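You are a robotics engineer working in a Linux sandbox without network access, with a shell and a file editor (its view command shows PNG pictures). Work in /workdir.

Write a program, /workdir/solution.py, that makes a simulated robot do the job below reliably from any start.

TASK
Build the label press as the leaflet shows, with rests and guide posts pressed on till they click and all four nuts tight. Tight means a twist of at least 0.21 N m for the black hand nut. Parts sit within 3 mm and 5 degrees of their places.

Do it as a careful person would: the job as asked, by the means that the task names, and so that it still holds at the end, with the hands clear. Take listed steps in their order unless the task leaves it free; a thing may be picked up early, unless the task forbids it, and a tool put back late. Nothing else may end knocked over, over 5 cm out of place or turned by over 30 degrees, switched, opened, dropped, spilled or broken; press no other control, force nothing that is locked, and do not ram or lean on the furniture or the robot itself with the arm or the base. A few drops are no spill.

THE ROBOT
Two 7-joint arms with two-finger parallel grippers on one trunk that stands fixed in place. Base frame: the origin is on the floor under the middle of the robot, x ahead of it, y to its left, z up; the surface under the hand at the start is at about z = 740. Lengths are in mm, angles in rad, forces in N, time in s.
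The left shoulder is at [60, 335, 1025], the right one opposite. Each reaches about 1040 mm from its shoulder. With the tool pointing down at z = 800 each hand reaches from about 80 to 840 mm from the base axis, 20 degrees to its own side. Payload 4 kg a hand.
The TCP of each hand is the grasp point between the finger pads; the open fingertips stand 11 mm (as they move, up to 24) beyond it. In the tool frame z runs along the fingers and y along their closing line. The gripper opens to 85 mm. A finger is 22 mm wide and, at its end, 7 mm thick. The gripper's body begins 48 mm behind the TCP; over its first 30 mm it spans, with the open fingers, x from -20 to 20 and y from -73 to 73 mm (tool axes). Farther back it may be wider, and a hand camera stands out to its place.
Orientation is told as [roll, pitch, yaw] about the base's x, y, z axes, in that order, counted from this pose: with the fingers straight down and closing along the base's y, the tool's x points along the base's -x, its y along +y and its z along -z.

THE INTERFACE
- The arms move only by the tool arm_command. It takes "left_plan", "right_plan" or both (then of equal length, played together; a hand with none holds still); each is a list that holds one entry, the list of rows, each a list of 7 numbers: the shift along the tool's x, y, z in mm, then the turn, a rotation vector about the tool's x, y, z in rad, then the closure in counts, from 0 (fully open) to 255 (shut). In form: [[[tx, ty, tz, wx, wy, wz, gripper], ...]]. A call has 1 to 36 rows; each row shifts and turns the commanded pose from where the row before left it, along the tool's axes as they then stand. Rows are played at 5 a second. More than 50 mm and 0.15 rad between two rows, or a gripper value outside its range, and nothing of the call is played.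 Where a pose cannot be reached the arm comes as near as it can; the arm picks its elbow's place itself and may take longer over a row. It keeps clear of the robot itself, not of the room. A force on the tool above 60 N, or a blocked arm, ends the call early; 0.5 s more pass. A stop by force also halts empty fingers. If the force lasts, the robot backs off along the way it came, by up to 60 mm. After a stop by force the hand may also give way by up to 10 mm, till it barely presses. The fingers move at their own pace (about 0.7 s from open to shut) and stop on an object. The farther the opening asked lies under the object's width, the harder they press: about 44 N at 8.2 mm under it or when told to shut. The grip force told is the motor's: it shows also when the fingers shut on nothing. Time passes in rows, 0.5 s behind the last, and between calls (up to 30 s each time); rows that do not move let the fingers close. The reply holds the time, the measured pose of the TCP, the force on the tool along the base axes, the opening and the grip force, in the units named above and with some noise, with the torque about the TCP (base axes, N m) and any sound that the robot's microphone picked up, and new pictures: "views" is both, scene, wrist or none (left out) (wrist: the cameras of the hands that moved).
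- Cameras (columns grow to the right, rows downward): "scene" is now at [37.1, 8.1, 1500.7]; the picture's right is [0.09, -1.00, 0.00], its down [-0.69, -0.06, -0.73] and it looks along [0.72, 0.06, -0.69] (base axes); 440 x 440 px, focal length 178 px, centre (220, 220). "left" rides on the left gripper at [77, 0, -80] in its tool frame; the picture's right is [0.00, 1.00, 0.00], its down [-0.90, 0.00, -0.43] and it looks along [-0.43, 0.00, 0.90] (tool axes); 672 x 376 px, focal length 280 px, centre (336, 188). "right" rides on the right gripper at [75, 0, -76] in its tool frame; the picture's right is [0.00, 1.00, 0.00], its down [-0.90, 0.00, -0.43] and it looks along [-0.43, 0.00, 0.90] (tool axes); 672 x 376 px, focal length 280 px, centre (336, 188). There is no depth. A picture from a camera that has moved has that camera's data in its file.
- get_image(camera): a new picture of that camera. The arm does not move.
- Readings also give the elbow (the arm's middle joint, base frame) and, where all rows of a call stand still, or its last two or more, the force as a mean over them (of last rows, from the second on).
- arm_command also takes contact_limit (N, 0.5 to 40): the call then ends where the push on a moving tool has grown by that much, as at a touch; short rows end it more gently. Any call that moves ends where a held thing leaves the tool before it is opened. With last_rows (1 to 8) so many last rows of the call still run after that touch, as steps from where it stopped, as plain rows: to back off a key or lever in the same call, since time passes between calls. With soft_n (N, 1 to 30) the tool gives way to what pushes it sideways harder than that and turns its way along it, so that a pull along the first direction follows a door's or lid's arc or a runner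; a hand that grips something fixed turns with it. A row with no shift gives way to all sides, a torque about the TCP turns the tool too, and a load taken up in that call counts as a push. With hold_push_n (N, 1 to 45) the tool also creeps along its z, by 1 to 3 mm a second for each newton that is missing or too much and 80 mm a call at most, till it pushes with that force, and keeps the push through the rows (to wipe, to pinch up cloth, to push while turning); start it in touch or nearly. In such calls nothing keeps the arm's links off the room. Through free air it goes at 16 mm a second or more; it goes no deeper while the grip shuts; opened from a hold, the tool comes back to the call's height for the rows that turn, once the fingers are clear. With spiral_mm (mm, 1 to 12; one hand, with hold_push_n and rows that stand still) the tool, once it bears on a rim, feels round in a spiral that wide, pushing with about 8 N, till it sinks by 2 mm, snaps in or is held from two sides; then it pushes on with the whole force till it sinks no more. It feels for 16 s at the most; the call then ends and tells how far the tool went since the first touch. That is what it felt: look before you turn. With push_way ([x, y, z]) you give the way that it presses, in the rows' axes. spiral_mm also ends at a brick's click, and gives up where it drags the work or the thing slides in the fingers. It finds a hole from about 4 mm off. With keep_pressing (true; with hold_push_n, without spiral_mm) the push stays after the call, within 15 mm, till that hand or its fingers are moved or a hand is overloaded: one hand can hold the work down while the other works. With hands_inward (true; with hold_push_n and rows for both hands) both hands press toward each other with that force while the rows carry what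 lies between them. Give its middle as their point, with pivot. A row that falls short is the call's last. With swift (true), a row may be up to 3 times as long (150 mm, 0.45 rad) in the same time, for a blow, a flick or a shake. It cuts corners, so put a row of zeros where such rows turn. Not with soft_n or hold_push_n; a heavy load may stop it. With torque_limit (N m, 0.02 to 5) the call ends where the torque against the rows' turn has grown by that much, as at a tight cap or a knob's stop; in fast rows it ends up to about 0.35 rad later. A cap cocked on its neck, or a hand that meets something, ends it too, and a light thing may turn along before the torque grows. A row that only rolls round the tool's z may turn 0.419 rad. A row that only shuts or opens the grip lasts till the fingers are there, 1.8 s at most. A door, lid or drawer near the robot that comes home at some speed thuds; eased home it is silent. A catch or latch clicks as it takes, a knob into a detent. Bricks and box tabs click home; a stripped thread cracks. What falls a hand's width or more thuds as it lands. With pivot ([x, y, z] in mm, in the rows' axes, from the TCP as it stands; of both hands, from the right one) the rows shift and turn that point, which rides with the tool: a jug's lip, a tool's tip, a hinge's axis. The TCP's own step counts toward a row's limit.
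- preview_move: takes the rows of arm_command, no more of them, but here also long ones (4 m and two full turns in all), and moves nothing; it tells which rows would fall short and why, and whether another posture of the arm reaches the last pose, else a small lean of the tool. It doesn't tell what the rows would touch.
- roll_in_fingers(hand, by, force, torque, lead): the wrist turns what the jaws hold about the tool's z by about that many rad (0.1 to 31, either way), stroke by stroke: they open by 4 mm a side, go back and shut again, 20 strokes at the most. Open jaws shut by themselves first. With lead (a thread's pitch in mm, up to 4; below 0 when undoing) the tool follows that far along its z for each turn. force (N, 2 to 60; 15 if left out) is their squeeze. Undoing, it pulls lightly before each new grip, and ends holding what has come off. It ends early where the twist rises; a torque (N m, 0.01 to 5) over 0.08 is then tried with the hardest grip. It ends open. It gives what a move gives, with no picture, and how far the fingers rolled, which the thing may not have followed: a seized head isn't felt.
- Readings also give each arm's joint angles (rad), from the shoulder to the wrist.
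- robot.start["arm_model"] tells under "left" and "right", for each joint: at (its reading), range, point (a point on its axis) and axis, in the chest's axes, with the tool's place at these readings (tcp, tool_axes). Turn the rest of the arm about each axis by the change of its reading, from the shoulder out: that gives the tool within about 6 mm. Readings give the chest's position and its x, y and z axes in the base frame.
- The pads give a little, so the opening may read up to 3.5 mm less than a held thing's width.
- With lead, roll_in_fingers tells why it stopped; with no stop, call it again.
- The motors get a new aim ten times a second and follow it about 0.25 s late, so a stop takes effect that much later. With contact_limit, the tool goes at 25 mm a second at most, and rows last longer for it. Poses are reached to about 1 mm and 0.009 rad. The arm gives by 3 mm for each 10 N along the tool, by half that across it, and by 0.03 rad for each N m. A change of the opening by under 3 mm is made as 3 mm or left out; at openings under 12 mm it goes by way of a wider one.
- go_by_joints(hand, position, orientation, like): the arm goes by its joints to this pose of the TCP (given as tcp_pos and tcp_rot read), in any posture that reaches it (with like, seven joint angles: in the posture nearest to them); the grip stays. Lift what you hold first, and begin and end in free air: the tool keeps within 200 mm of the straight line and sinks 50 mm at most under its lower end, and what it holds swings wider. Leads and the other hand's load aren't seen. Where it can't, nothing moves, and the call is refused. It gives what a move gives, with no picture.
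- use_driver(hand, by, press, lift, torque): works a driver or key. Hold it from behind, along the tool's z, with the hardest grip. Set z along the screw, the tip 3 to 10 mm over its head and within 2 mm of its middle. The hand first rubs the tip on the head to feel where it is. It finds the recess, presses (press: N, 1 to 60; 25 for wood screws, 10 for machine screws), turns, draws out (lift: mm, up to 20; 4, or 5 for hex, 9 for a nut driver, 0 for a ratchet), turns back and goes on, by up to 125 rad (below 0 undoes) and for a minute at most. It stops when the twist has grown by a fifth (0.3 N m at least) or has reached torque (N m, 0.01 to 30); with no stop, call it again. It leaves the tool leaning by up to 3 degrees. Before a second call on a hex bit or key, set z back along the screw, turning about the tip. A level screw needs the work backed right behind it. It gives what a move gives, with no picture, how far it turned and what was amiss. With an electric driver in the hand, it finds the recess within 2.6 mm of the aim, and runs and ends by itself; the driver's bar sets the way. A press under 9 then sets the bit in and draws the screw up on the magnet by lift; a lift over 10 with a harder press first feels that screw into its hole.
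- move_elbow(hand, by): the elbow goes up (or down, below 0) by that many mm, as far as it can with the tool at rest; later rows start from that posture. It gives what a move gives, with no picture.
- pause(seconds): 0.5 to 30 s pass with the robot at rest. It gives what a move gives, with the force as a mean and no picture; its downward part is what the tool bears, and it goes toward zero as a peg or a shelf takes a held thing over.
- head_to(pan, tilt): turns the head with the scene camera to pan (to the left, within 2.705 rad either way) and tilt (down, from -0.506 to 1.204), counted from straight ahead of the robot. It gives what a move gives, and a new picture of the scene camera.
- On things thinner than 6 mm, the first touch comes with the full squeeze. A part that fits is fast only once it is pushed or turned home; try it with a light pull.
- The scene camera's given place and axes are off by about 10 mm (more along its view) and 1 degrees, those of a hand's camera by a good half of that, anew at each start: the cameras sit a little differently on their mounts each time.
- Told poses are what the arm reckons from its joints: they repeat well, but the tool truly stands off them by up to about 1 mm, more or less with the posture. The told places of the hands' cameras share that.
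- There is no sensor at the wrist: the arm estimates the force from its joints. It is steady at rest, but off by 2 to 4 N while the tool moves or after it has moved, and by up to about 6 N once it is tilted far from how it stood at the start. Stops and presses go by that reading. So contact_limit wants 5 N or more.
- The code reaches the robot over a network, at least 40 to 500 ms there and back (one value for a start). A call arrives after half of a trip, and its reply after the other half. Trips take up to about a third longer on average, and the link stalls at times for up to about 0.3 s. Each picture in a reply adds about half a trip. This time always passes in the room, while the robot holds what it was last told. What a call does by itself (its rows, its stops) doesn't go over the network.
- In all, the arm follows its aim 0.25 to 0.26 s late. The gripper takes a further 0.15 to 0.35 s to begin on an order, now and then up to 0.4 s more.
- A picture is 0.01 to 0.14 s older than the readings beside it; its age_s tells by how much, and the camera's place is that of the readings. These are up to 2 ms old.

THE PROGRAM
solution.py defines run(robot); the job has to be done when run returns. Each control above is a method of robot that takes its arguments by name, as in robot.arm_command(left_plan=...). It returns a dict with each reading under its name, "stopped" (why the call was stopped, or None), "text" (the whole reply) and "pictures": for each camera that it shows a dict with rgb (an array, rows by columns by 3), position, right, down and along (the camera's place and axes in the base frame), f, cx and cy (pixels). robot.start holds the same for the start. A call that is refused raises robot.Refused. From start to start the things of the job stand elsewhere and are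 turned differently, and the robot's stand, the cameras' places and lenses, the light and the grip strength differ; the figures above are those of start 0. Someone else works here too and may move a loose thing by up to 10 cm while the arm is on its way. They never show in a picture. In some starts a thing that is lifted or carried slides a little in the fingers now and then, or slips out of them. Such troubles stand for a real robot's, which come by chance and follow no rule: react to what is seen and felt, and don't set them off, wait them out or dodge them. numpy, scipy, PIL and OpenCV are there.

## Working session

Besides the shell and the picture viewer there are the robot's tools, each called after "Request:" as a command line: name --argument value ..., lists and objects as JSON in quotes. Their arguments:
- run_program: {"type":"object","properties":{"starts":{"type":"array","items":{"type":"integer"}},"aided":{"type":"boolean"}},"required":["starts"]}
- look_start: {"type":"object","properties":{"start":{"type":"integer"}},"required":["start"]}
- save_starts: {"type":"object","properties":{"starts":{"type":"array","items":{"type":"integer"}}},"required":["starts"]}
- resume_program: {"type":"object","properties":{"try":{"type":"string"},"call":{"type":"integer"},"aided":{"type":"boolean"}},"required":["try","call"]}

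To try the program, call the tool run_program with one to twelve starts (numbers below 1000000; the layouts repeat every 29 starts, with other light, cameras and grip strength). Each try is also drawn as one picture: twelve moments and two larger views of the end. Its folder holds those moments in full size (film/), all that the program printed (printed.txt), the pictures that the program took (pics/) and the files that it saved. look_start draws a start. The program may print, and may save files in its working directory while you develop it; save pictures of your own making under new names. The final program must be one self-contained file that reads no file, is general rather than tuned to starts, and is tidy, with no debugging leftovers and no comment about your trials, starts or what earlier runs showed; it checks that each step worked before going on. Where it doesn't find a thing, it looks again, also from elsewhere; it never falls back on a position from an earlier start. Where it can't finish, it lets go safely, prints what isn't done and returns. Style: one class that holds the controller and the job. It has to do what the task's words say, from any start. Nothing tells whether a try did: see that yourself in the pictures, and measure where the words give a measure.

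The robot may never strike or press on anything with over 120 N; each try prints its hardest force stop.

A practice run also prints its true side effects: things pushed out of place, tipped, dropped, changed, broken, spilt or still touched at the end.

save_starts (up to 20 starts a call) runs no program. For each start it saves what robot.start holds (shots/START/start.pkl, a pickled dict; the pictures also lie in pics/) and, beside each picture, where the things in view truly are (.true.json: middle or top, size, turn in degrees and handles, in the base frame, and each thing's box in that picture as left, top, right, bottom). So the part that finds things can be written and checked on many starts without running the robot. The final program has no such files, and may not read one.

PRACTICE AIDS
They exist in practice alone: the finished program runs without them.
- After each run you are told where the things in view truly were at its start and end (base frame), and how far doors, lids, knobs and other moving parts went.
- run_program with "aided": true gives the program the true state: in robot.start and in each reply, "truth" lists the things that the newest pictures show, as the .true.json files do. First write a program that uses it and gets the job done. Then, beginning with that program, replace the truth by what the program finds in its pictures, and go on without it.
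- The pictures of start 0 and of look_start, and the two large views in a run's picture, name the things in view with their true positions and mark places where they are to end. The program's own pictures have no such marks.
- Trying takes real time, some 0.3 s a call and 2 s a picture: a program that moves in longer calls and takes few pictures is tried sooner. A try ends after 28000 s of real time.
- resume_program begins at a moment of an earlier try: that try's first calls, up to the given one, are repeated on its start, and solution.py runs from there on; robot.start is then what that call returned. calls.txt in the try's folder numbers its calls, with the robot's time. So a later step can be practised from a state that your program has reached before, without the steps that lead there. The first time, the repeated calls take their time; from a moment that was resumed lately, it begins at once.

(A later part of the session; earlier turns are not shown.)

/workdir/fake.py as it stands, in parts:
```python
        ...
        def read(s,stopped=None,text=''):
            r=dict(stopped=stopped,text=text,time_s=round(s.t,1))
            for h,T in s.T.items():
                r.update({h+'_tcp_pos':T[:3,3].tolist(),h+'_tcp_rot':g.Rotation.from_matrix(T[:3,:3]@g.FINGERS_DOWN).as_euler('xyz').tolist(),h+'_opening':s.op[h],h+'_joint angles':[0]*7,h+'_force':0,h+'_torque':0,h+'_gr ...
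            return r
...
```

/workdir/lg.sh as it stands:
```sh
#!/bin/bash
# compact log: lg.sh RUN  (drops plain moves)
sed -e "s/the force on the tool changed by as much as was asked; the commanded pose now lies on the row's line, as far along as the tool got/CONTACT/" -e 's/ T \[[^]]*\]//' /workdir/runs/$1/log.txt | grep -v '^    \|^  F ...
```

View /workdir/v/a.png

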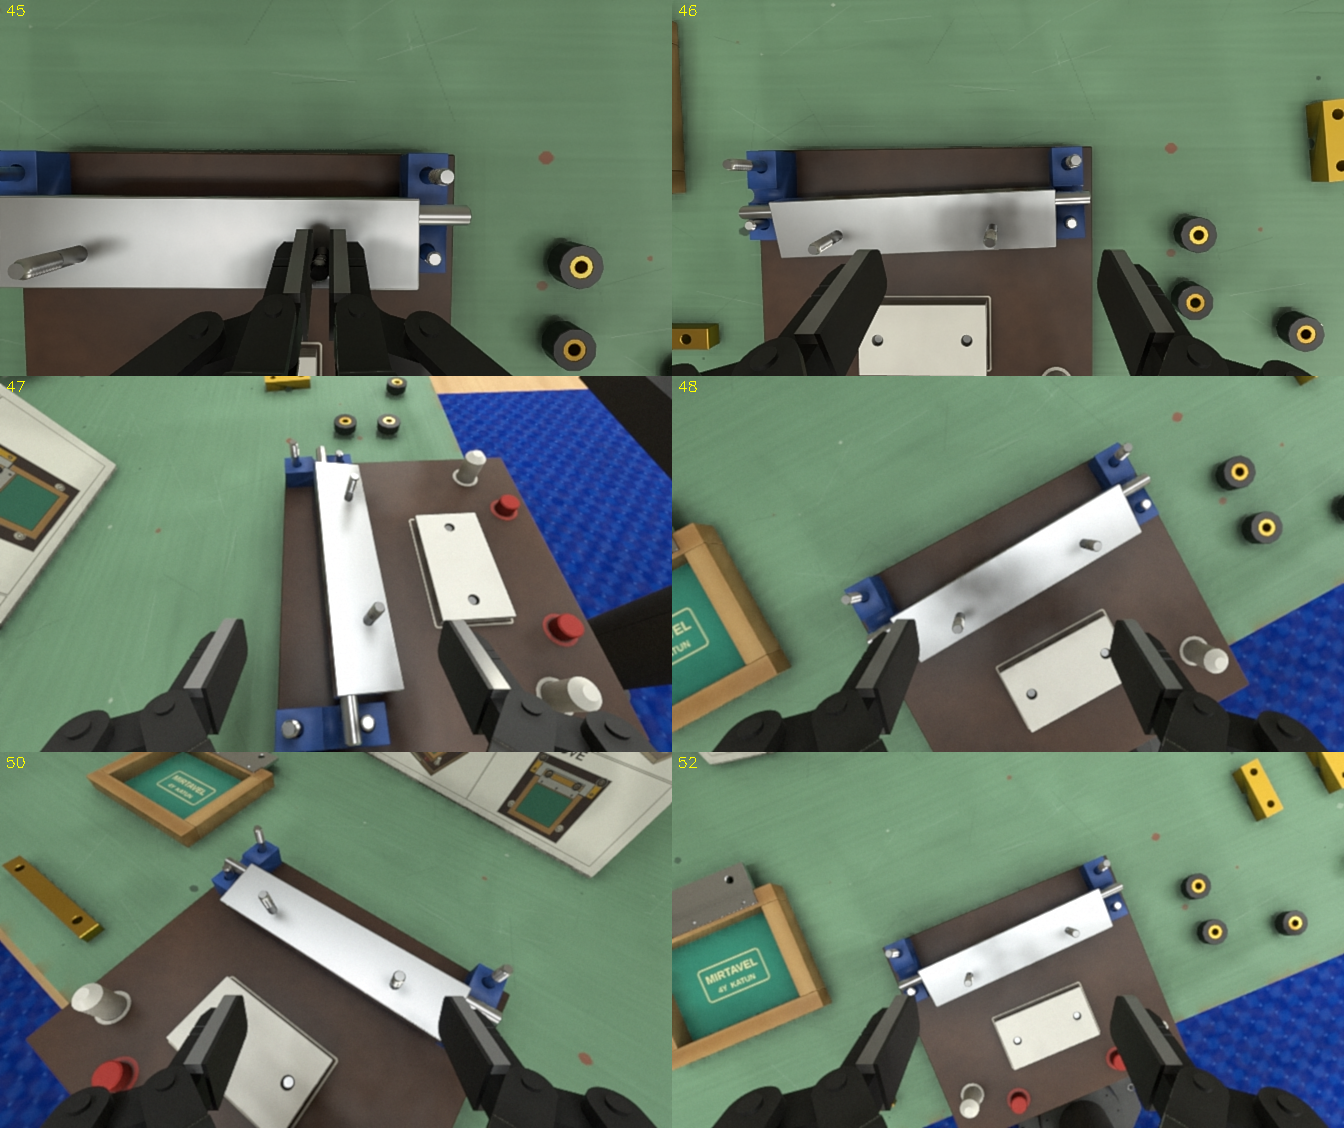

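```bash
cd /workdir && ls runs | tr '\n' ' '; grep -H 'since the first touch' runs/*/log.txt | sed -e 's/ T \[[^]]*\]//' | cut -c6-330; echo; for s in 1 3 7 9; do grep -h 'put_on left' runs/018_start$s/log.txt | awk '{printf "%s ", $3}'; echo; done;  for s in 1 3 7 9; do grep -h '^check' runs/018_start$s/log.txt | cut -c7-90; echo; done
```

```text
002_start1 004_start0 005_start0 006_start0 007_start0 007_start13 007_start17 007_start20 007_start27 007_start8 008_start0 009_start0 010_start0 011_start0 012_start0 013_start0 014_start0 015_start0 016_start1 016_start10 016_start11 016_start12 016_start14 016_start2 016_start3 016_start4 016_start5 016_start6 016_start7 016_start9 017_start1 017_start12 017_start3 017_start4 017_start7 017_start9 018_start1 018_start3 018_start7 018_start9 010_start0/log.txt:  #102 233.4 l 5 [509.2  41.9 793.5] hd -29 err [-0.2  0.9  1.5] [-1.5 -2.1 -0.2] F [3.0, -0.6, -1.9] op 17.2/44.0 the left tool went since the first touch: [-0.9, 1.0, -1.5] heard: snap stopped in row 5 (left hand): it sank and bears again, or is held from two sides; the commanded pose is now the measure
010_start0/log.txt:  #116 262.8 l 5 [510.9 -77.1 793.7] hd -44 err [-0.8  0.8  1.4] [-1.9 -2.3 -0.2] F [1.8, -1.1, -0.4] op 17.7/43.8 the left tool went since the first touch: [-1.3, 1.4, -6.1] heard: snap stopped in row 5 (left hand): it sank and bears again, or is held from two sides; the commanded pose is now the measure
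010_start0/log.txt:  #133 310.3 r 5 [533.2  83.  796.7] hd 46 err [ 0.3 -0.5  1.2] [0.2 0.3 0.3] F [1.0, 2.1, -0.8] op 18.9/33.8 the right tool went since the first touch: [0.0, -0.3, -1.5] heard: snap stopped in row 5 (right hand): it sank and bears again, or is held from two sides; the commanded pose is now the measured o
010_start0/log.txt:  #148 349.6 l 5 [ 529.9 -116.3  796.5] hd -44 err [-1.8  1.8  1.7] [-2.7 -2.4 -0.5] F [1.2, -1.1, -1.6] op 18.4/37.0 the left tool went since the first touch: [-1.8, 1.8, -2.0] heard: snap stopped in row 5 (left hand): it sank and bears again, or is held from two sides; the commanded pose is now the meas
016_start1/log.txt:  #80 206.7 l 5 [573.7   3.7 796.2] hd -88 err [-1.3 -0.4  4.1] [-0.4 -0.5  1. ] F [9.8, 0.6, 6.7] op 56.1/28.2 the left tool went since the first touch: [-1.8, 0.1, 0.1]
016_start1/log.txt:  #100 246.6 l 5 [498.2  63.  791.9] hd -28 err [-1.9 -0.3 -1.2] [-1.8 -3.  -0.2] F [3.2, -2.0, 1.6] op 18.0/33.8 the left tool went since the first touch: [-1.9, 0.9, -7.1] heard: snap stopped in row 5 (left hand): it sank and bears again, or is held from two sides; the commanded pose is now the measured
016_start1/log.txt:  #114 283.3 l 5 [497.1 -53.  792. ] hd -44 err [-7.5  2.9 -1. ] [-0.7 -1.7 -0.7] F [-0.3, -0.2, 1.1] op 17.7/34.1 the left tool went since the first touch: [-7.6, 3.4, -3.3] heard: snap stopped in row 5 (left hand): it sank and bears again, or is held from two sides; the commanded pose is now the measure
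016_start1/log.txt:  #129 320.1 r 5 [518.6 104.4 790.4] hd 46 err [ -2.   -2.3 -16.8] [ 1.8 -2.2 -0. ] F [1.4, -0.9, 0.2] op 18.3/24.9 the right tool went since the first touch: [-2.2, -2.4, -15.8] stopped in row 5 (right hand): it sank and bears again, or is held from two sides; the commanded pose is now the measured one
016_start1/log.txt:  #134 330.7 r 5 [518.7 104.3 790.5] hd 46 err [-1.2 -1.  -3.1] [ 1.7 -2.4  0.1] F [0.4, 0.5, -0.6] op 18.3/25.3 the right tool went since the first touch: [-1.4, -1.5, -12.1] heard: snap stopped in row 5 (right hand): it sank and bears again, or is held from two sides; the commanded pose is now the measu
016_start1/log.txt:  #149 379.8 l 5 [522.4 -99.9 796.6] hd -46 err [-2.1 -0.   3.2] [-0.2 -0.5 -1.2] F [6.0, -1.8, 5.8] op 18.9/26.4 the left tool went since the first touch: [-2.0, 0.1, 0.0]
016_start1/log.txt:  #154 404.2 l 5 [519.1 -95.4 796.5] hd -44 err [0.3 2.7 2.7] [ 0.2  0.  -0.1] F [-4.0, 3.8, 8.5] op 18.9/25.9 the left tool went since the first touch: [0.6, 3.0, 0.0]
016_start1/log.txt:  #159 414.9 l 5 [519.  -96.1 794.8] hd -45 err [ -1.2   0.4 -12.7] [-0.5 -1.   0.1] F [0.9, -0.7, 0.2] op 18.3/25.1 the left tool went since the first touch: [-1.6, 0.8, -13.2] heard: snap stopped in row 5 (left hand): it sank and bears again, or is held from two sides; the commanded pose is now the meas
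016_start1/log.txt:  #187 484.1 r 5 [ 669.  -107.8  795.7] hd 0 err [ -1.6  -3.1 -45.1] [ 0.2 -0.1  0.4] F [0.1, -2.3, -0.3] op 22.0/27.8 the right tool went since the first touch: [-1.1, -3.3, -45.2] stopped in row 5 (right hand): it sank and bears again, or is held from two sides; the commanded pose is now the measured on
016_start11/log.txt:  #105 230.2 l 5 [506.6  60.7 792.3] hd -30 err [ 0.9 -0.5 -0.3] [-0.4  0.6 -0.4] F [1.7, -1.6, 3.7] op 17.3/33.3 the left tool went since the first touch: [0.4, -0.3, -3.8] heard: snap stopped in row 5 (left hand): it sank and bears again, or is held from two sides; the commanded pose is now the measure
016_start11/log.txt:  #119 263.7 l 5 [501.3 -54.6 792.1] hd -44 err [-5.6  3.7 -1.3] [-0.8 -1.7 -0.2] F [-0.8, -2.1, -0.1] op 18.0/33.8 the left tool went since the first touch: [-5.9, 4.4, -4.0] heard: snap stopped in row 5 (left hand): it sank and bears again, or is held from two sides; the commanded pose is now the measu
016_start11/log.txt:  #134 307.9 r 5 [524.7 103.3 796.6] hd 43 err [-3.1 -2.4  3.7] [ 0.1 -0.4 -1.4] F [0.3, -1.7, 7.0] op 18.7/30.5 the right tool went since the first touch: [-3.2, -2.8, -0.1]
016_start11/log.txt:  #139 316.9 r 5 [523.6 103.  795.5] hd 45 err [ -1.6  -0.5 -11.9] [ 0.3 -1.4  0.1] F [-0.7, -1.4, 1.8] op 18.7/31.2 the right tool went since the first touch: [-1.7, -0.8, -12.6] heard: snap stopped in row 5 (right hand): it sank and bears again, or is held from two sides; the commanded pose is now the 
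016_start11/log.txt:  #154 356.6 l 5 [ 525.9 -101.4  796. ] hd -46 err [0.3 1.8 1.3] [-0.3 -1.1 -1.1] F [-1.6, 0.4, 1.1] op 18.7/30.2 the left tool went since the first touch: [0.4, 1.7, -1.2] heard: snap stopped in row 5 (left hand): it sank and bears again, or is held from two sides; the commanded pose is now the measured
016_start11/log.txt:  #294 968.6 l 5 [593.2  87.9 806. ] hd -1 err [ -0.2   0.3 -15.5] [-2.2  3.2 -0.5] F [-0.5, -1.1, 0.1] op 20.2/34.7 the left tool went since the first touch: [-0.6, 0.8, -14.0] stopped in row 5 (left hand): it sank and bears again, or is held from two sides; the commanded pose is now the measured one
016_start12/log.txt:  #85 188.2 l 5 [504.8  73.9 792.9] hd -31 err [-1.7  1.  -1.2] [-1.6 -3.2 -0.3] F [1.4, -0.1, 0.3] op 17.8/30.5 the left tool went since the first touch: [-2.1, 0.8, -3.8] heard: snap stopped in row 5 (left hand): it sank and bears again, or is held from two sides; the commanded pose is now the measured
016_start12/log.txt:  #99 219.3 l 5 [504.6 -45.2 794.3] hd -45 err [-2.8  1.  -0.2] [-1.  -2.9 -0. ] F [3.7, -0.9, 0.4] op 17.1/36.0 the left tool went since the first touch: [-2.9, 1.4, -1.7] heard: snap stopped in row 5 (left hand): it sank and bears again, or is held from two sides; the commanded pose is now the measured
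016_start12/log.txt:  #114 254.8 r 5 [525.2 108.5 795.6] hd 45 err [-4.4 -4.6  1.2] [ 1.1 -1.5 -0.1] F [-0.6, 0.1, -1.2] op 18.9/28.2 the right tool went since the first touch: [-4.9, -4.9, -2.8] heard: snap stopped in row 5 (right hand): it sank and bears again, or is held from two sides; the commanded pose is now the meas
016_start12/log.txt:  #129 291.8 l 5 [524.6 -93.7 795.6] hd -43 err [ -6.4   2.4 -13.9] [ 0.2 -0.9  0.3] F [2.8, -0.7, 0.3] op 18.9/31.5 the left tool went since the first touch: [-6.4, 2.7, -2.9] heard: snap stopped in row 5 (left hand): it sank and bears again, or is held from two sides; the commanded pose is now the meas
016_start12/log.txt:  #170 390.4 r 5 [653.1 -50.4 819.5] hd 2 err [-7.8 -3.3  0.6] [ 0.7 -0.3  1.9] F [5.8, 1.3, 4.5] op 7.7/35.8 the right tool went since the first touch: [-8.0, -4.2, -3.2]
016_start14/log.txt:  #95 250.4 l 5 [504.   61.9 792.5] hd -30 err [-2.2  0.2 -0.3] [-1.  -2.5 -0.6] F [-1.7, 0.4, -0.1] op 17.1/23.6 the left tool went since the first touch: [-3.1, 0.4, -3.3] heard: snap stopped in row 5 (left hand): it sank and bears again, or is held from two sides; the commanded pose is now the measure
016_start14/log.txt:  #109 291.5 l 5 [505.4 -56.7 792.7] hd -45 err [-1.7  0.6 -2.1] [-0.3 -0.7 -1. ] F [-2.3, 1.0, 0.7] op 17.1/23.2 the left tool went since the first touch: [-2.0, 1.2, -4.7] heard: snap stopped in row 5 (left hand): it sank and bears again, or is held from two sides; the commanded pose is now the measure
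016_start14/log.txt:  #123 336.7 l 5 [524.4 113.7 795.9] hd -30 err [-2.5  5.1  1.4] [-0.3 -0.7 -1.1] F [2.6, -0.5, 7.2] op 18.2/20.5 the left tool went since the first touch: [-2.8, 5.4, -2.0]
016_start14/log.txt:  #130 354.1 l 5 [522.  113.1 791. ] hd -29 err [-1.1  0.2 -3.4] [-1.6 -3.   0.1] F [-0.8, 0.3, 0.3] op 18.2/21.3 the left tool went since the first touch: [-0.9, 0.3, -9.0] heard: snap stopped in row 5 (left hand): it sank and bears again, or is held from two sides; the commanded pose is now the measure
016_start14/log.txt:  #144 391.1 l 5 [524.5 -91.4 792.7] hd -44 err [-1.9  1.6 -2.9] [-2.4 -2.2 -0.7] F [-2.7, -1.1, 1.0] op 18.2/20.7 the left tool went since the first touch: [-1.6, 1.7, -5.9] heard: snap stopped in row 5 (left hand): it sank and bears again, or is held from two sides; the commanded pose is now the measur
016_start2/log.txt:  #107 228.4 l 5 [507.4  64.  792.9] hd -32 err [-0.3  1.6 -0.5] [-1.7  0.5 -1. ] F [-2.7, -2.2, 2.0] op 17.8/18.7 the left tool went since the first touch: [-0.8, 1.7, -2.7] heard: snap stopped in row 5 (left hand): it sank and bears again, or is held from two sides; the commanded pose is now the measure
016_start2/log.txt:  #121 261.0 l 5 [504.6 -54.3 792.7] hd -46 err [-2.9  1.9 -0.5] [-1.8 -2.2 -0.4] F [-1.9, -1.3, 2.3] op 17.0/18.2 the left tool went since the first touch: [-3.4, 2.0, -2.9] heard: snap stopped in row 5 (left hand): it sank and bears again, or is held from two sides; the commanded pose is now the measure
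016_start2/log.txt:  #136 296.1 r 5 [527.8 101.9 791.7] hd 44 err [-2.3 -1.9 -3.4] [ 2.  -2.6  0.2] F [-3.0, -2.3, 2.9] op 18.5/17.1 the right tool went since the first touch: [-2.5, -2.4, -6.6] heard: snap stopped in row 5 (right hand): it sank and bears again, or is held from two sides; the commanded pose is now the measu
016_start2/log.txt:  #153 327.8 l 5 [ 527.7 -101.3  796.2] hd -46 err [ -2.4   1.3 -13.7] [-1.1 -1.3 -0. ] F [-2.5, -3.4, -0.8] op 18.9/19.5 the left tool went since the first touch: [-2.3, 1.5, -14.0] heard: snap stopped in row 5 (left hand): it sank and bears again, or is held from two sides; the commanded pose is now the
016_start2/log.txt:  #209 439.6 r 5 [700.  112.4 814. ] hd -1 err [1.2 0.8 1.1] [ 0.4 -1.4 -0.1] F [-1.5, -1.7, 2.4] op 21.8/19.5 the right tool went since the first touch: [-0.5, 1.3, -6.0] stopped in row 5 (right hand): it sank and bears again, or is held from two sides; the commanded pose is now the measured one
016_start3/log.txt:  #84 193.1 r 5 [573.3  14.8 794.7] hd 90 err [-1.7 -2.1  3.2] [ 1.1 -0.5  0.2] F [1.6, 0.1, 1.3] op 55.9/25.9 the right tool went since the first touch: [-1.8, -2.1, -0.4] stopped in row 5 (right hand): it sank and bears again, or is held from two sides; the commanded pose is now the measured one
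016_start3/log.txt:  #99 231.1 l 5 [503.3  82.4 792.4] hd -31 err [ 0.1  1.1 -1. ] [-0.9 -1.1 -0.5] F [-0.3, -1.5, 0.6] op 17.2/22.2 the left tool went since the first touch: [-0.4, 0.9, -4.0] heard: snap stopped in row 5 (left hand): it sank and bears again, or is held from two sides; the commanded pose is now the measured
016_start3/log.txt:  #113 263.9 l 5 [502.7 -35.5 792.2] hd -45 err [-1.5  1.8 -0.6] [-1.9 -2.7 -0.2] F [0.3, -1.4, 1.0] op 17.2/28.2 the left tool went since the first touch: [-2.1, 2.0, -3.5] heard: snap stopped in row 5 (left hand): it sank and bears again, or is held from two sides; the commanded pose is now the measured
016_start3/log.txt:  #128 303.7 r 5 [529.  120.7 792.4] hd 44 err [-1.3 -1.4 -3. ] [ 1.6 -1.7 -0.6] F [1.5, -0.2, 1.2] op 18.9/21.9 the right tool went since the first touch: [-1.3, -2.1, -6.4] heard: snap stopped in row 5 (right hand): it sank and bears again, or is held from two sides; the commanded pose is now the measur
016_start3/log.txt:  #143 342.6 l 5 [522.2 -82.2 790.8] hd -45 err [-6.3  1.2 -3.5] [-1.5 -2.6 -0.3] F [0.3, -2.2, 1.4] op 18.4/24.5 the left tool went since the first touch: [-6.4, 1.1, -7.4] heard: snap stopped in row 5 (left hand): it sank and bears again, or is held from two sides; the commanded pose is now the measured
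016_start4/log.txt:  #97 216.8 l 5 [504.   62.8 792.4] hd -32 err [-0.7  1.4  1. ] [-2.4 -0.5 -1.9] F [1.1, 0.6, -1.3] op 17.7/35.0 the left tool went since the first touch: [-0.7, 1.5, -2.3] heard: snap stopped in row 5 (left hand): it sank and bears again, or is held from two sides; the commanded pose is now the measured 
016_start4/log.txt:  #111 249.2 l 5 [500.8 -55.  792. ] hd -46 err [-3.7  1.3 -2.7] [-1.  -3.6 -1. ] F [-0.7, 1.1, -1.4] op 17.7/26.7 the left tool went since the first touch: [-3.4, 1.5, -3.1] stopped in row 5 (left hand): it sank and bears again, or is held from two sides; the commanded pose is now the measured one
016_start4/log.txt:  #128 288.4 r 5 [524.7  98.9 795.3] hd 43 err [ -6.5  -5.4 -13.8] [ 0.8 -1.4 -0.5] F [-1.1, 0.0, 0.2] op 18.5/28.2 the right tool went since the first touch: [-6.0, -5.2, -2.9] heard: snap stopped in row 5 (right hand): it sank and bears again, or is held from two sides; the commanded pose is now the mea
016_start4/log.txt:  #145 326.3 l 5 [ 521.3 -103.   793.4] hd -44 err [ -6.5   4.  -15.1] [-1.3 -2.1 -0.2] F [-1.0, 1.4, 1.7] op 18.5/28.1 the left tool went since the first touch: [-5.9, 4.1, -10.8] heard: snap stopped in row 5 (left hand): it sank and bears again, or is held from two sides; the commanded pose is now the m
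016_start5/log.txt:  #106 252.4 l 5 [502.9  63.1 794. ] hd -30 err [-3.1  0.   1.1] [-1.4 -3.7 -0.4] F [-0.1, -1.8, 2.8] op 17.1/32.5 the left tool went since the first touch: [-3.4, 0.6, -1.9] heard: snap stopped in row 5 (left hand): it sank and bears again, or is held from two sides; the commanded pose is now the measure
016_start5/log.txt:  #120 289.8 l 5 [504.  -55.3 794.3] hd -45 err [-2.   0.6 -0. ] [-1.4  0.1 -0.6] F [-0.7, -1.1, 0.2] op 17.7/38.5 the left tool went since the first touch: [-2.1, 1.4, -1.4] heard: snap stopped in row 5 (left hand): it sank and bears again, or is held from two sides; the commanded pose is now the measure
016_start5/log.txt:  #135 326.3 r 5 [526.1  99.8 795.4] hd 45 err [-3.7 -3.7  1. ] [ 0.8 -1.3 -0.2] F [1.2, -0.6, -0.6] op 18.9/29.5 the right tool went since the first touch: [-4.0, -3.9, -2.8] heard: snap stopped in row 5 (right hand): it sank and bears again, or is held from two sides; the commanded pose is now the measu
016_start5/log.txt:  #150 361.2 l 5 [ 529.3 -104.3  797.8] hd -44 err [ -1.4   1.3 -11.7] [-0.7 -0.5 -0.2] F [-0.7, 1.0, 2.2] op 18.3/30.2 the left tool went since the first touch: [-1.8, 1.3, -13.0] heard: snap stopped in row 5 (left hand): it sank and bears again, or is held from two sides; the commanded pose is now the m
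016_start5/log.txt:  #178 425.3 r 5 [ 680.8 -113.1  795. ] hd 1 err [  0.6  -4.2 -44.9] [-0.1  0.4  0.4] F [1.8, 0.3, 1.3] op 22.0/32.5 the right tool went since the first touch: [0.6, -3.8, -44.8] stopped in row 5 (right hand): it sank and bears again, or is held from two sides; the commanded pose is now the measured one
016_start5/log.txt:  #354 1343.4 l 5 [667.5  54.  839.2] hd -30 err [-0.8  0.6 -2.9] [-1.4 -0.3 -0.8] F [-10.3, -3.3, 9.2] op 29.4/31.6 the left tool went since the first touch: [-0.7, 0.4, -0.9]
016_start7/log.txt:  #94 213.4 l 5 [504.7  62.3 796.3] hd -30 err [0.  0.1 2. ] [-0.3 -0.5 -0.4] F [4.6, -5.3, 6.6] op 18.0/19.3 the left tool went since the first touch: [-0.5, 0.2, -0.1]
016_start7/log.txt:  #99 235.3 l 5 [502.3  63.7 795.8] hd -31 err [-0.7  0.3  1.7] [-0.7 -0.5 -1.5] F [9.0, -6.9, 7.3] op 17.6/17.7 the left tool went since the first touch: [-0.9, 0.1, -0.5]
016_start7/log.txt:  #104 257.5 l 5 [495.6  68.7 793.5] hd -29 err [-3.5  2.4  0.9] [-0.5 -0.5 -0.4] F [7.9, -3.5, 7.0] op 17.3/18.7 the left tool went since the first touch: [-3.3, 2.1, -0.4]
016_start7/log.txt:  #109 272.0 l 5 [496.7  77.2 792.5] hd -30 err [ 2.8  8.2 -0.4] [-0.1  0.1 -0.2] F [-6.3, -0.5, 13.0] op 17.3/18.5 the left tool went since the first touch: [2.6, 8.2, -0.7]
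016_start9/log.txt:  #98 219.1 l 5 [504.2  63.5 792.7] hd -31 err [-2.9  0.2  0.3] [-1.3 -0.9 -1.3] F [1.5, 0.2, 2.8] op 17.2/17.4 the left tool went since the first touch: [-3.3, 0.2, -2.7] heard: snap stopped in row 5 (left hand): it sank and bears again, or is held from two sides; the commanded pose is now the measured o
016_start9/log.txt:  #112 253.8 l 5 [503.5 -54.2 793. ] hd -45 err [-1.7  1.4 -1.6] [-2.5  0.2 -0. ] F [1.1, 0.7, 1.3] op 17.6/18.5 the left tool went since the first touch: [-2.1, 1.8, -4.0] heard: snap stopped in row 5 (left hand): it sank and bears again, or is held from two sides; the commanded pose is now the measured 
016_start9/log.txt:  #127 284.9 r 5 [529.3 103.9 792.5] hd 44 err [ 0.2  0.3 -2.1] [ 0.6 -0.9 -0.1] F [-0.8, -1.3, 2.9] op 18.9/17.0 the right tool went since the first touch: [-0.4, -0.2, -6.3] heard: snap stopped in row 5 (right hand): it sank and bears again, or is held from two sides; the commanded pose is now the measu
016_start9/log.txt:  #142 325.9 l 5 [ 518.  -101.6  796.4] hd -47 err [-10.2  -0.7   1.3] [-0.4 -0.3 -1.3] F [2.7, 2.6, 8.6] op 18.5/16.4 the left tool went since the first touch: [-10.6, -0.4, -2.6]
016_start9/log.txt:  #149 348.1 l 5 [518.6 -96.3 790.7] hd -47 err [-1.5  5.1 -3.7] [-1.3 -1.8 -1. ] F [1.8, 1.7, 1.3] op 18.5/15.9 the left tool went since the first touch: [-2.3, 7.0, -10.7] heard: snap stopped in row 5 (left hand): it sank and bears again, or is held from two sides; the commanded pose is now the measured
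018_start1/log.txt:  #184 430.4 r 5 [ 689.2 -111.1  796. ] hd 0 err [  0.1  -3.7 -44.9] [-0.2  0.4 -0.1] F [0.7, -1.4, -0.6] op 22.0/33.7 the right tool went since the first touch: [0.7, -3.6, -45.0] stops so far: 1, the hardest at 60 N stopped in row 5 (right hand): it sank and bears again, or is held from two sides; the c
018_start3/log.txt:  #214 472.0 r 5 [705.9 112.6 814.1] hd 1 err [0.4 2.3 2.9] [ 0.6 -1.7  0.8] F [0.9, 0.1, 3.4] op 22.1/29.0 the right tool went since the first touch: [0.1, 0.9, -5.9] stopped in row 5 (right hand): it sank and bears again, or is held from two sides; the commanded pose is now the measured one
018_start7/log.txt:  #188 393.5 r 5 [664.7 -58.  819.5] hd -0 err [-8.2 -3.8  2.8] [ 1.8 -0.9 -1. ] F [3.7, 9.3, 1.5] op 7.6/23.1 the right tool went since the first touch: [-8.3, -4.3, -2.9]

0.88 1.34 0.93 1.40 1.08 -0.56 1.38 2.00 -0.43 -1.88 6.62 5.57 -0.47 -0.89 7.57 6.93 
0.30 0.48 1.44 2.59 1.61 2.31 0.17 -0.13 -0.10 -1.31 7.49 4.72 -1.13 0.99 7.57 7.91 
1.03 1.68 0.56 2.16 1.56 1.17 -0.55 -0.20 
0.64 0.75 0.75 1.63 1.93 0.13 -1.41 0.76 0.70 -2.06 7.64 5.12 -0.77 -0.70 7.84 7.18 
True views 1 0.99 [ 0.02  0.45 -0.53] [ 0.74 -0.09  0.03]
True views 1 0.98 [ 0.94  0.54 -0.6 ] [-0.13 -0.44 -0.12]
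True views 1 1.00 [ 1.42  0.08 -0.68] [-0.04 -0.01 -0.11]
True views 1 0.97 [-0.46  0.36 -1.99] [ 0.71 -1.22 -0.04]
True views 1 0.96 [ 1.55  0.36 -0.7 ] [-0.12  0.39 -0.23]
True views 1 0.95 [ 0.57  0.46 -1.99] [0.15 0.11 0.19]
True views 1 0.93 [-1.26  0.63  0.43] [ 0.25  0.22 -0.08]
True views 1 0.97 [ 0.54 -1.12 -0.3 ] [-0.49 -0.   -0.09]

True views 1 0.96 [0.86 0.19 2.22] [-0.09 -0.32 -0.12]
True views 1 0.98 [ 0.86  0.12 -1.45] [-0.04 -0.03 -0.01]
True views 1 0.98 [ 0.53 -0.21 -1.47] [ 0.01 -0.02 -0.03]
True views 1 0.93 [-0.22 -0.05 -2.73] [-0.85 -0.95  0.01]
True views 1 0.96 [2.2  0.26 1.09] [-0.03  0.63  0.37]
True views 1 0.94 [ 0.63  0.5  -1.1 ] [-0.02  0.15  0.26]
True views 1 0.96 [0.22 0.19 0.18] [-0.18 -0.02 -0.06]
True views 1 0.98 [-0.25 -1.02 -0.47] [0.55 0.   0.19]

True views 1 0.91 [ 0.42 -0.25  0.11] [-0.51 -0.32  0.14]
True views 1 0.98 [ 1.31  0.04 -1.06] [ 0.05 -0.15  0.24]
True views 1 0.99 [ 0.34  0.73 -1.11] [-0.04 -0.11  0.03]
False views 5 0.18 [-1.31  1.21 -1.17] [ 0.76  1.44 -0.61]

True views 1 0.92 [ 0.43 -0.17  0.56] [-0.31  0.04 -0.13]
True views 1 1.00 [ 0.77  0.71 -0.58] [-0.1  -0.13  0.38]
True views 1 0.96 [ 0.65  0.85 -1.44] [-0.18 -0.1  -0.24]
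True views 1 0.97 [-0.28  0.32 -1.35] [ 0.68 -0.63 -0.59]
True views 1 0.89 [ 1.18  0.49 -0.22] [ 0.03 -0.09 -0.38]
True views 1 0.94 [ 1.21  1.05 -0.42] [0.01 0.19 0.12]
True views 1 0.96 [-0.15 -0.54  0.4 ] [0.24 0.09 0.2 ]
True views 1 1.00 [-0.1  -1.01  0.72] [ 0.61 -0.03 -0.11]
```

```bash
cd /workdir && ./lg.sh 018_start3 | awk '/=== step 11/{p=1} /=== step 12/{p=0} p' | cut -c1-420;  ./lg.sh 018_start9 | grep -A42 -m1 'left the tool\|slipped' | cut -c1-200 | sed 's/stops so far.*//'
```

```text
=== step 11 fit a black hand nut after call 231 t 504.40
pick black hand nut <611.4 -300.0 740.0 | -0.0 -0.0 -15.0> right cost 5.37 w 29.50 45.50 hd -0 lean 0
  #232 509.2 r 19 [ 612.2 -300.9  844.1] hd 0 err [ 0.8 -0.9  1.9] [-0.1  0.1  0.1] F [1.1, 0.3, 2.2] op 84.9/0.1 
  #233 view 55 right
  #234 511.0 r 4 [ 610.5 -299.   806.6] hd 0 err [-0.2  0.7 -0.6] [-0.1  0.1  0.1] F [-0.1, 0.2, -0.2] op 44.9/0.1 
  #235 513.9 r 11 [ 610.1 -300.   767.4] hd 0 err [-0.6 -0.3  0.2] [-0.1  0.1  0.1] F [-0.1, 0.0, 1.6] op 44.9/0.2 
  touch 10 left 0.24
  #236 515.6 r 1 [ 610.1 -300.1  767.4] hd 0 err [-0.6 -0.4  0.2] [-0.1  0.1  0.1] F [-0.2, 0.0, 1.7] op 29.2/28.7 
picked True
  #237 520.3 r 20 [ 713.9 -113.1  851. ] hd 15 err [ 0.5 -1.2  0.5] [ 0.2  0.2 -0.2] F [0.2, -0.5, 1.7] op 29.2/28.9 
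  #238 view 56 right
  held <714.0 -113.0 822.5 | 0.2 0.2 0.3> share 0.84 moved [-0.42 -0.49 -1.06] [-0.   -0.01 -0.  ]
  board <607.5 0.2 766.0 | -0.1 -0.7 0.8> share 0.75 491.00
  #239 521.6 r 2 [ 713.9 -110.2  845.2] hd 15 err [-0.7  0.  -0.2] [-0.3 -0.3  0. ] F [0.9, -0.2, 0.7] op 29.2/29.1 
  #240 524.0 r 9 [ 714.9 -110.2  837.4] hd 15 err [0.3 0.  3. ] [ 0.2  0.2 -0. ] F [-0.7, -1.6, 3.7] op 29.2/29.1 
  touch 7 left 2.99
put_on left 7.49
  #241 586.2 r roll_in_fingers [ 714.5 -111.4  832. ] hd -145 err [-0.1 -1.2 -2.4] [   0.8    0.  -160.3] F [1.4, 0.1, 0.5] op 43.9/0.0 fingers rolled: 15.359 strokes: 6
  #242 589.7 r 9 [ 713.8 -111.8  832.1] hd 10 err [-0.7 -0.4  0.1] [0.  0.4 0.1] F [1.1, 0.3, 1.1] op 43.9/0.1 
  #243 590.7 r 2 [ 714.7 -111.3  832.7] hd 15 err [ 0.2  0.1 -0.2] [-0.2  0.4 -0.1] F [-0.4, -0.1, 1.6] op 43.9/0.0 
  #244 655.1 r roll_in_fingers [ 715.1 -111.3  831. ] hd -135 err [ 0.6  0.1 -1.9] [  -0.1    0.4 -150.4] F [2.2, -0.2, 1.6] op 44.9/0.2 fingers rolled: 15.184 strokes: 6
  #245 658.0 r 8 [ 714.8 -110.8  830.9] hd -3 err [-0.3  0.5 -0.1] [ 0.2  0.1 -0.1] F [1.6, 0.1, 1.3] op 44.9/0.2 
  #246 659.5 r 4 [ 715.3 -111.2  832.6] hd 15 err [ 0.2  0.1 -0.3] [ 0.2  0.2 -0.3] F [0.5, -0.1, 0.2] op 44.9/0.1 
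  #247 711.6 r roll_in_fingers [ 714.6 -111.4  831. ] hd 23 err [-0.5 -0.1 -1.9] [-0.3  0.3  8. ] F [-0.1, -0.8, 1.9] op 44.4/0.1 fingers rolled: 7.784 strokes: 6 stopped: the twist at the wrist rose to the torque asked for
  #248 712.6 r 2 [ 714.4 -111.1  831.3] hd 9 err [-0.2  0.3  0.3] [ 0.1  0.1 -0.3] F [0.4, 0.5, 0.3] op 44.4/0.0 
  #249 713.7 r 2 [ 714.6 -111.9  833. ] hd 15 err [ 0.  -0.5  0.1] [ 0.  -0.1 -0.1] F [0.4, 0.7, -0.1] op 44.4/0.0 
  #250 763.1 r roll_in_fingers [ 714.1 -111.1  832.2] hd -9 err [-0.5  0.3 -0.7] [  0.3   0.3 -24.3] F [0.9, -0.9, 0.4] op 44.4/0.1 fingers rolled: 3.072 strokes: 6 stopped: the twist at the wrist rose to the torque asked for
  #251 764.5 r 3 [ 714.  -111.5  832.3] hd 13 err [-0.1 -0.4  0.1] [-0.1  0.1  0.2] F [-0.4, -0.1, 1.6] op 44.4/0.0 
  #252 765.5 r 2 [ 714.3 -110.8  833.2] hd 15 err [0.2 0.3 0.3] [ 0.3 -0.1 -0.1] F [0.0, -0.8, 1.2] op 44.4/0.0 
  #253 766.4 r 1 [ 714.3 -110.9  833.2] hd 15 err [0.2 0.2 0.3] [ 0.3 -0.1 -0.1] F [0.0, -0.8, 1.2] op 44.4/0.1 
  #254 768.0 r 5 [ 714.6 -111.4  904.5] hd 15 err [ 0.5 -0.3 -0.4] [ 0.2 -0.1 -0.1] F [1.8, -0.9, 0.5] op 44.4/0.1 
  #255 769.5 r 1 [ 714.6 -111.4  904.4] hd 15 err [ 0.5 -0.3 -0.5] [ 0.3 -0.1 -0.1] F [1.7, -0.9, 0.5] op 85.1/0.2 
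  #256 view 57 right
  board <607.6 -0.4 765.1 | -0.2 -0.0 0.5> share 0.81 1099.50
  #194 409.4 r 26 [ 808.4 -313.1  808.5] hd -6 err [ 138.3 -257.3  -31.3] [-0.1  0.1 -5.7] F [-0.8, -0.3, 1.8] op 0.0/16.8 
TROUBLE step 8 RuntimeError('the hinge bar slipped out of the fingers')
RuntimeError: the hinge bar slipped out of the fingers

clear_hands
  #195 410.6 r 1 [ 808.4 -313.3  808.4] hd -6 err [ 0.  -0.2 -0.1] [0. 0. 0.] F [-1.0, -0.4, 1.7] op 10.1/0.1 
  #196 412.1 r 5 [ 808.6 -313.4  858.2] hd -6 err [ 0.2 -0.3 -0.3] [-0.1  0.  -0. ] F [0.8, -0.3, 1.8] op 10.1/0.0 
  #197 415.9 r 16 [ 489.9 -529.7  979.7] hd -0 err [-0.1  0.3 -0.3] [-0.2 -0.1 -0.1] F [0.6, -0.1, -0.4] op 10.1/0.1 
  #198 419.7 l 16 [573.2   9.5 950.5] hd -20 err [-0.4 -0.6 -0.1] [-0.2  0.2  0.2] F [1.5, 0.8, -0.5] op 84.8/0.0 
  #199 view 45 left
  board <605.5 -0.2 765.4 | -0.3 -0.1 0.0> share 0.89 950.20
find hinge bar [ 823.3  -259.6   768.07] fallen True
  #200 423.6 l 16 [489.9 530.5 979.8] hd -0 err [-0.1  0.5 -0.2] [-0.1  0.  -0.1] F [1.6, 0.8, 0.1] op 84.8/0.1 
  #201 426.8 r 13 [ 792.9 -274.   953.5] hd 23 err [ 0.4 -0.  -0.4] [ 0.3 -0.1  0.1] F [-0.7, -0.6, 0.6] op 84.8/0.0 
  #202 view 46 right
  #203 431.5 r 19 [ 804.1 -236.4  847.6] hd -63 err [ 0.3 -0.  -0.4] [-0.1 -0.2 -0. ] F [0.0, -0.3, 2.5] op 84.8/0.0 
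  #204 view 47 right
  #205 435.4 r 16 [ 820.2 -311.7  871. ] hd 2 err [-0.1 -0.6  0.2] [ 0.3 -0.1  0.1] F [-0.2, -0.8, 1.5] op 84.8/0.1 
  #206 view 48 right
  #207 437.5 r 7 [ 749.8 -313.7  874.3] hd 2 err [ 0.2 -0.4 -0.3] [ 0.  -0.2  0. ] F [0.7, -2.1, 1.7] op 84.8/0.0 
  #208 view 49 right
  #209 441.7 r 18 [ 809.4 -384.6  848. ] hd 67 err [0.8 0.  0. ] [-0.2 -0.1 -0.1] F [-0.2, 0.1, 1.3] op 84.8/0.0 
  #210 view 50 right
closely hinge bar [ 854.77 -308.92  755.  ] views 47 -> <852.8 -308.9 740.8 | -0.1 1.6 -8.8> cpu 4.66
found <852.8 -308.9 740.8 | -0.1 1.6 -8.8>
pick hinge bar <852.8 -308.9 740.8 | -0.1 1.6 -8.8> right cost 2.44 w 8 24 hd -9 lean 23
  #211 451.2 r 21 [ 836.3 -362.5  856.6] hd -9 err [ 0.3 -0.7  0.5] [ 0.2 -0.4  0.2] F [-0.8, -0.2, 2.1] op 84.8/0.1 
  #212 view 51 right
  #213 453.2 r 4 [ 836.  -361.   820.8] hd -9 err [-0.2  0.3 -0.2] [-0.1  0.2 -0.2] F [-0.7, -1.3, 3.1] op 23.5/0.0 
  #214 456.0 r 11 [ 836.3 -361.8  780.5] hd -9 err [ 0.1 -0.5 -0.5] [-0.1  0.2 -0.2] F [-0.6, -0.7, 0.9] op 23.5/0.1 
  touch 10 left -0.47
  #215 457.4 r 1 [ 836.3 -361.5  780.6] hd -9 err [ 0.1 -0.2 -0.4] [-0.1  0.2 -0.2] F [-0.6, -0.5, 0.9] op 7.6/20.8 
picked True
  #216 462.9 r 25 [669.8 -55.9 838.6] hd -0 err [ 0.8 -0.5 -0.4] [-0.1  0.1 -0.2] F [0.6, 0.5, 0.2] op 7.6/20.8 
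  #217 view 52 right
  held <679.0 -1.9 794.2 | -0.9 -1.9 -0.6> share 0.88 moved [-0.47 -1.04 -4.73] [-0.8  -1.99 -0.42]
  board <607.2 -0.6 764.5 | -0.1 -0.2 0.1> share 0.67 191.10
  #218 464.5 r 4 [672.9 -54.6 842.2] hd 0 err [-0.2  0.7 -0.3] [ 0.2 -0.   0.1] F [0.0, 0.8, -1.4] op 7.6/20.3 
  #219 view 53 right
  held <679.7 0.1 798.0 | 0.2 -0.2 0.1> share 0.85 moved [-0.12 -0.24 -0.54] [ 0.06 -0.18 -0.12]
  board <607.2 -0.4 764.3 | -0.1 -0.2 0.0> share 0.77 178.60
  #220 465.6 r 2 [673.1 -54.8 835.6] hd 0 err [-0.3  0.1  0.7] [-0.1 -0.1  0.1] F [0.6, -0.2, -0.2] op 7.6/20.5 
  #221 468.6 r 12 [672.8 -55.  823.7] hd 0 err [-0.6 -0.1  3.8] [-0.3 -0.1  0.1] F [-3.5, -1.2, 6.9] op 7.6/20.8 
```

```bash
cd /workdir && python3 - <<'E'
import glob,re
for f in sorted(glob.glob('runs/01[678]_*/log.txt')):
    L=[l for l in open(f).read().split('\n')]
    for i,l in enumerate(L):
        if l.startswith('TROUBLE') and ('slip' in l or 'fingers' in l):
            prev=[x for x in L[max(0,i-12):i] if x.startswith('  #') and 'view' not in x][-3:]
            print(f[5:-8],l[:90])
            for p in prev: print('     ',re.sub(r' F \[.*?\] T \[.*?\]','',p)[:230])
E
```

```text
018_start9 TROUBLE step 8 RuntimeError('the hinge bar slipped out of the fingers')
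        #192 406.1 r 12 [ 844.3 -379.7  779.2] hd -7 err [0.3 0.1 0. ] [-0.  -0.4  0.4] op 23.9/0.1 stops so far: 1, the hardest at 61 N
        #193 407.2 r 1 [ 844.3 -379.7  779.6] hd -7 err [0.3 0.1 0.4] [-0.  -0.4  0.4] op 7.6/20.8 stops so far: 1, the hardest at 61 N
        #194 409.4 r 26 [ 808.4 -313.1  808.5] hd -6 err [ 138.3 -257.3  -31.3] [-0.1  0.1 -5.7] op 0.0/16.8 stops so far: 1, the hardest at 61 N stopped in row 8 (right hand): the held thing left the tool; the commanded pose is now the
```

```bash
cd /workdir && python3 - <<'E'
import glob,re
for f in sorted(glob.glob('runs/0*_*/log.txt')):
    L=[l for l in open(f).read().split('\n')]
    name=''
    for i,l in enumerate(L):
        if l.startswith('=== step'): name=l[4:40]
        if 'left the tool' in l and l.startswith('  #'):
            prev=[x for x in L[max(0,i-12):i+1] if x.startswith('  #') and 'view' not in x][-2:]
            print(f[5:-8],name)
            for p in prev: print('     ',re.sub(r'stops so far.*? N','',re.sub(r' \[[^\]]*\] F \[.*?\] T \[.*?\]','',p))[:150])
E
cat fake.py | head -70
```

```text
016_start10 step 3 white platen after call 70 t 
        #76 179.6 l 1 [573.6 236.9 765.5] hd -76 err [-0.1 -0.9  0.8] op 55.9/21.3 
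        #77 181.6 l 16 [573.2 178.  820.4] hd -79 err [  1.5 176.3  10.8] op 46.3/0.0 stopped in row 7 (left hand): the held thing left the tool; the comman
016_start12 step 11 yellow bearing top after cal
        #179 404.8 r 1 [ 772.4 -321.6  769.9] hd 12 err [0.2 0.1 1.2] op 22.0/31.4 
        #180 406.2 r 22 [ 772.2 -321.5  859.8] hd 12 err [  76.6 -440.1    6.5] op 12.2/0.0 stopped in row 5 (right hand): the held thing left the tool; the
016_start4 step 18 black hand nut after call 33
        #338 1227.6 r 1 [ 581.2 -403.4  769.1] hd 0 err [-0.5  0.2 -0.5] op 29.9/30.4 
        #339 1233.2 r 27 [662.7 197.1 783.1] hd 45 err [-3.8  0.4 -1. ] op 20.0/0.1 stopped in row 26 (right hand): the held thing left the tool; the comman
016_start9 step 11 yellow bearing top after cal
        #200 445.3 r 1 [ 715.2 -366.8  763.1] hd -50 err [-0.4  0.3  0.7] op 65.9/18.8 
        #201 449.0 r 30 [ 703.  -169.6  854.4] hd 7 err [  16.5 -278.3    7.9] op 56.5/0.0 stopped in row 14 (right hand): the held thing left the tool; the
018_start9 step 8 fit a hinge bar after call 18
        #193 407.2 r 1 [ 844.3 -379.7  779.6] hd -7 err [0.3 0.1 0.4] op 7.6/20.8 
        #194 409.4 r 26 [ 808.4 -313.1  808.5] hd -6 err [ 138.3 -257.3  -31.3] op 0.0/16.8  stopped in row 8 (right hand): the held thing left the tool; th
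# offline stand-in: perfect arms and perfect sight; checks the flow, the row limits and collisions along the ways
import sys,os,pickle,time,warnings; warnings.simplefilter('ignore')
import numpy as np
from types import SimpleNamespace as NS
def make(start,slips=(),topple=None,verbose=False):
    G={}; exec(compile(open('/workdir/solution.py').read(),'solution.py','exec'),G); g=NS(**G)
    D=pickle.load(open(f'/workdir/runs/016_start{start}/state_2.pkl','rb'))
    class Refused(Exception): pass
    class R:
        def __init__(s):
            s.Refused=Refused; s.T={h:g.tool_pose((560,400*d,950),0,g.LEAN) for h,d in g.SIDE.items()}; s.op={h:85. for h in g.SIDE}; s.t=0; s.n=0; s.worst={}
            s.start=s.read(); s.start['pictures']={h:dict(position=[0,0,0],right=[1,0,0],down=[0,1,0],along=[0,0,1]) for h in g.SIDE}
        def read(s,stopped=None,text=''):
            r=dict(stopped=stopped,text=text,time_s=round(s.t,1))
            for h,T in s.T.items():
                r.update({h+'_tcp_pos':T[:3,3].tolist(),h+'_tcp_rot':g.Rotation.from_matrix(T[:3,:3]@g.FINGERS_DOWN).as_euler('xyz').tolist(),h+'_opening':s.op[h],h+'_joint angles':[0]*7,h+'_force':0,h+'_torque':0,h+'_gripper_force':0})
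            return r
        def go_by_joints(s,hand,position,orientation,like):
            s.T[hand]=g.pose(position,g.Rotation.from_euler('xyz',orientation).as_matrix()@g.FINGERS_DOWN); return s.read()
        def roll_in_fingers(s,hand,**k): s.op[hand]=44.; return s.read('rose to the torque','fingers rolled: 20')
        def arm_command(s,**k):
            b=s.b; text=''; s.n+=1
            plans={h:k[h+'_plan'][0] for h in g.SIDE if h+'_plan' in k}
            assert len({len(p) for p in plans.values()})==1
            for h,rows in plans.items():
                assert 1<=len(rows)<=36
                fn=[f.function for f in __import__('inspect').stack(0)[1:9]]
                if rows[0][6]==255 and s.op[h]!=0:
                    if 'grasp' in fn: s.op[h]=s.plan.width
                    elif 'slide_board' in fn: s.op[h]=19. if b.filled(g.pose((-70,105.5,0))) else 10.
                    elif not b.held: s.op[h]=0
                elif rows[0][6]<255: s.op[h]=float(np.interp(rows[0][6],(0,50,100,150,200,255),(85,68.3,52.4,35.2,18.4,0)))
                things=b.things(but=b.held and b.held.part) if b.board is not None else []
                pts=g.points_of(things) if things else None
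                for i,r in enumerate(rows):
                    assert np.linalg.norm(r[:3])<=50 and (np.linalg.norm(r[3:6])<=0.15 or (np.linalg.norm(r[3:5])<1e-6 and np.linalg.norm(r[:3])<1e-6 and abs(r[5])<0.419)),(fn,i,r)
                    s.T[h]=s.T[h]@g.pose(r[:3],r[3:6]); s.t+=0.2
                    if g.stretch(h,s.T[h])>725: print('  far',fn[2:6],g.stretch(h,s.T[h]),s.T[h][:3,3].round())
                    if pts is not None and not {'slide_board','press_on'}&set(fn) and 'touch' not in fn:
                        near=pts[g.norm(pts-s.T[h][:3,3])<200]
                        d=g.distance_to(g.hand_shape(round(s.op[h])),s.T[h],near[::2]) if len(near) else 99
                        if b.held and 'bring' in fn and len(near) and i>1: d=min(d,g.distance_to(b.held.part.form,s.T[h]@b.held.held,near))
                        if d<0.5 and not ({'let_go','set_jaws'}&set(fn) and i<3): print('  close',round(d,1),fn[2:7],i,len(rows),s.T[h][:3,3].round())
                    if b.held and 'bring' in fn and i==len(rows)//2:
                        s.carries=getattr(s,'carries',0)+1
                        if s.carries in slips:
                            F=s.T[h]@b.held.held; F=g.flat(*F[:3,3],g.yaw_of(F))@g.pose(turn=topple or (0,0,0)); f=b.held.part.form
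                            onb=g.distance_to(g.BOARD,b.board,np.array([[*F[:2,3],750]]))<15
                            b.held.part.true=g.raised(F,(g.BOARD_TOP if onb else g.TABLE)-g.lowest(f,F)); s.op[h]=0
                            return s.read('the held thing left the tool')
                if 'press_on' in fn and 'touch' in fn: text='heard: snap'
            return s.read(None,text)
    r=R()
    class B(g.Dev):
        def note(s,*a):
            if verbose and not str(a[0]).startswith((' ','Trace')): print(*[g._fmt(x) for x in a])
        def save(s,i): pass
        def look(s,hand): return NS(tool=s.tool(hand),n=0)
        def take_in(s,*a): pass
        def see_board(s,*a): return s.board
        def see_held(s,view,plan): return view.tool@plan.held
        def sits(s,hand,form,place): return True
        def grasp(s,plan): r.plan=plan; return super().grasp(plan)
        def put_down(s,plan,spot): plan.part.true=spot; super().put_down(plan,spot)
        def find(s,part):
            s.look_at('left' if part.last[1]>0 else 'right',part.last,290); s.look_round(part.last); part.frame=part.true; part.fallen=False
    b=B(r); r.b=b; b.load(D); b.aim=dict(r.T)
    for p in b.parts:
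        if p.frame is None: p.frame=g.flat(600,0,g.TABLE) if p.form is g.STRIP else g.flat(755,-458,g.TABLE)
    return g,b,r
```

```bash
cd /workdir && for s in 1 3 7 9; do grep -h 'heard' runs/018_start$s/log.txt | sed -e 's/ hd.*op / /' | cut -c1-110; grep -hc 'touch 33\|touch 40' runs/018_start$s/log.txt; done | head -60; head -c 900 shots/1/pics/000_right.true.json 2>/dev/null || ls shots/1 shots/1/pics
```

```text
  #63 156.2 l 21 [658.4  57.3 804.2] 0.0/23.7 heard: snap stopped in row 20 (left hand): the force on the tool
  #82 197.0 l 22 [683.7 -60.  804.1] 0.0/23.6 heard: snap stopped in row 22 (left hand): the force on the tool
  #101 237.2 l 21 [673.5 106.3 822.6] 0.0/23.7 heard: snap stopped in row 21 (left hand): the force on the too
  #121 283.3 r 22 [ 716.7 -103.9  822. ] 0.0/23.8 heard: snap
0
  #65 147.7 l 21 [640.   87.5 803.8] 0.0/19.2 heard: snap stopped in row 21 (left hand): the force on the tool
  #84 185.4 l 21 [647.2 -32.4 803.2] 0.0/19.0 heard: snap
  #104 229.3 r 22 [663.1 132.3 822. ] 0.0/18.7 heard: snap
  #124 272.7 l 21 [674.  -76.  821.7] 0.0/19.2 heard: snap
0
  #63 138.2 l 22 [647.   95.6 803.8] 0.0/13.4 heard: snap stopped in row 22 (left hand): the force on the tool
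  #82 175.1 l 22 [651.2 -23.  804.1] 0.0/12.8 heard: snap stopped in row 22 (left hand): the force on the tool
  #101 209.9 l 21 [671.2 141.  822.3] 0.0/12.2 heard: snap stopped in row 21 (left hand): the force on the too
  #121 249.1 r 21 [677.7 -72.  821.9] 0.0/13.4 heard: snap
0
  #63 138.1 l 22 [690.1  91.5 804.1] 0.0/11.4 heard: snap stopped in row 22 (left hand): the force on the tool
  #82 174.4 l 22 [664.3 -26.  804.1] 0.0/11.6 heard: snap stopped in row 22 (left hand): the force on the tool
  #102 216.1 r 21 [725.8 128.3 822.4] 0.0/11.8 heard: snap stopped in row 21 (right hand): the force on the to
  #122 257.9 l 21 [678.3 -75.5 822. ] 0.0/11.0 heard: snap
0
{"time_s": 0.0, "things": [{"name": "press board", "centre": [766.0, 15.0, 776.0], "size": [270.0, 240.0, 71.0], "yaw": -79.0, "tilt": 0, "foot_top_z": [740.0, 811.0], "box": [356, 195, 553, 366]}, {"name": "white platen", "centre": [635.0, 258.0, 745.0], "size": [100.0, 56.0, 10.0], "yaw": -80.0, "tilt": 0, "foot_top_z": [740.0, 749.0], "box": [591, 179, 672, 226]}, {"name": "hinge bar", "centre": [864.0, -340.0, 759.0], "size": [248.0, 42.0, 37.0], "yaw": -78.0, "tilt": 0, "foot_top_z": [740.0, 777.0], "box": [214, 300, 312, 335]}, {"name": "printing screen", "centre": [797.0, 315.0, 750.0], "size": [190.0, 186.0, 20.0], "yaw": -82.0, "tilt": 0, "foot_top_z": [740.0, 760.0], "box": [558, 238, 672, 336]}, {"name": "brass strip", "centre": [574.0, 20.0, 745.0], "size": [150.0, 19.0, 10.0], "yaw": -85.0, "tilt": 0, "foot_top_z": [740.0, 750.0], "box": [420, 152, 538, 178]}, {"name": "blue
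```

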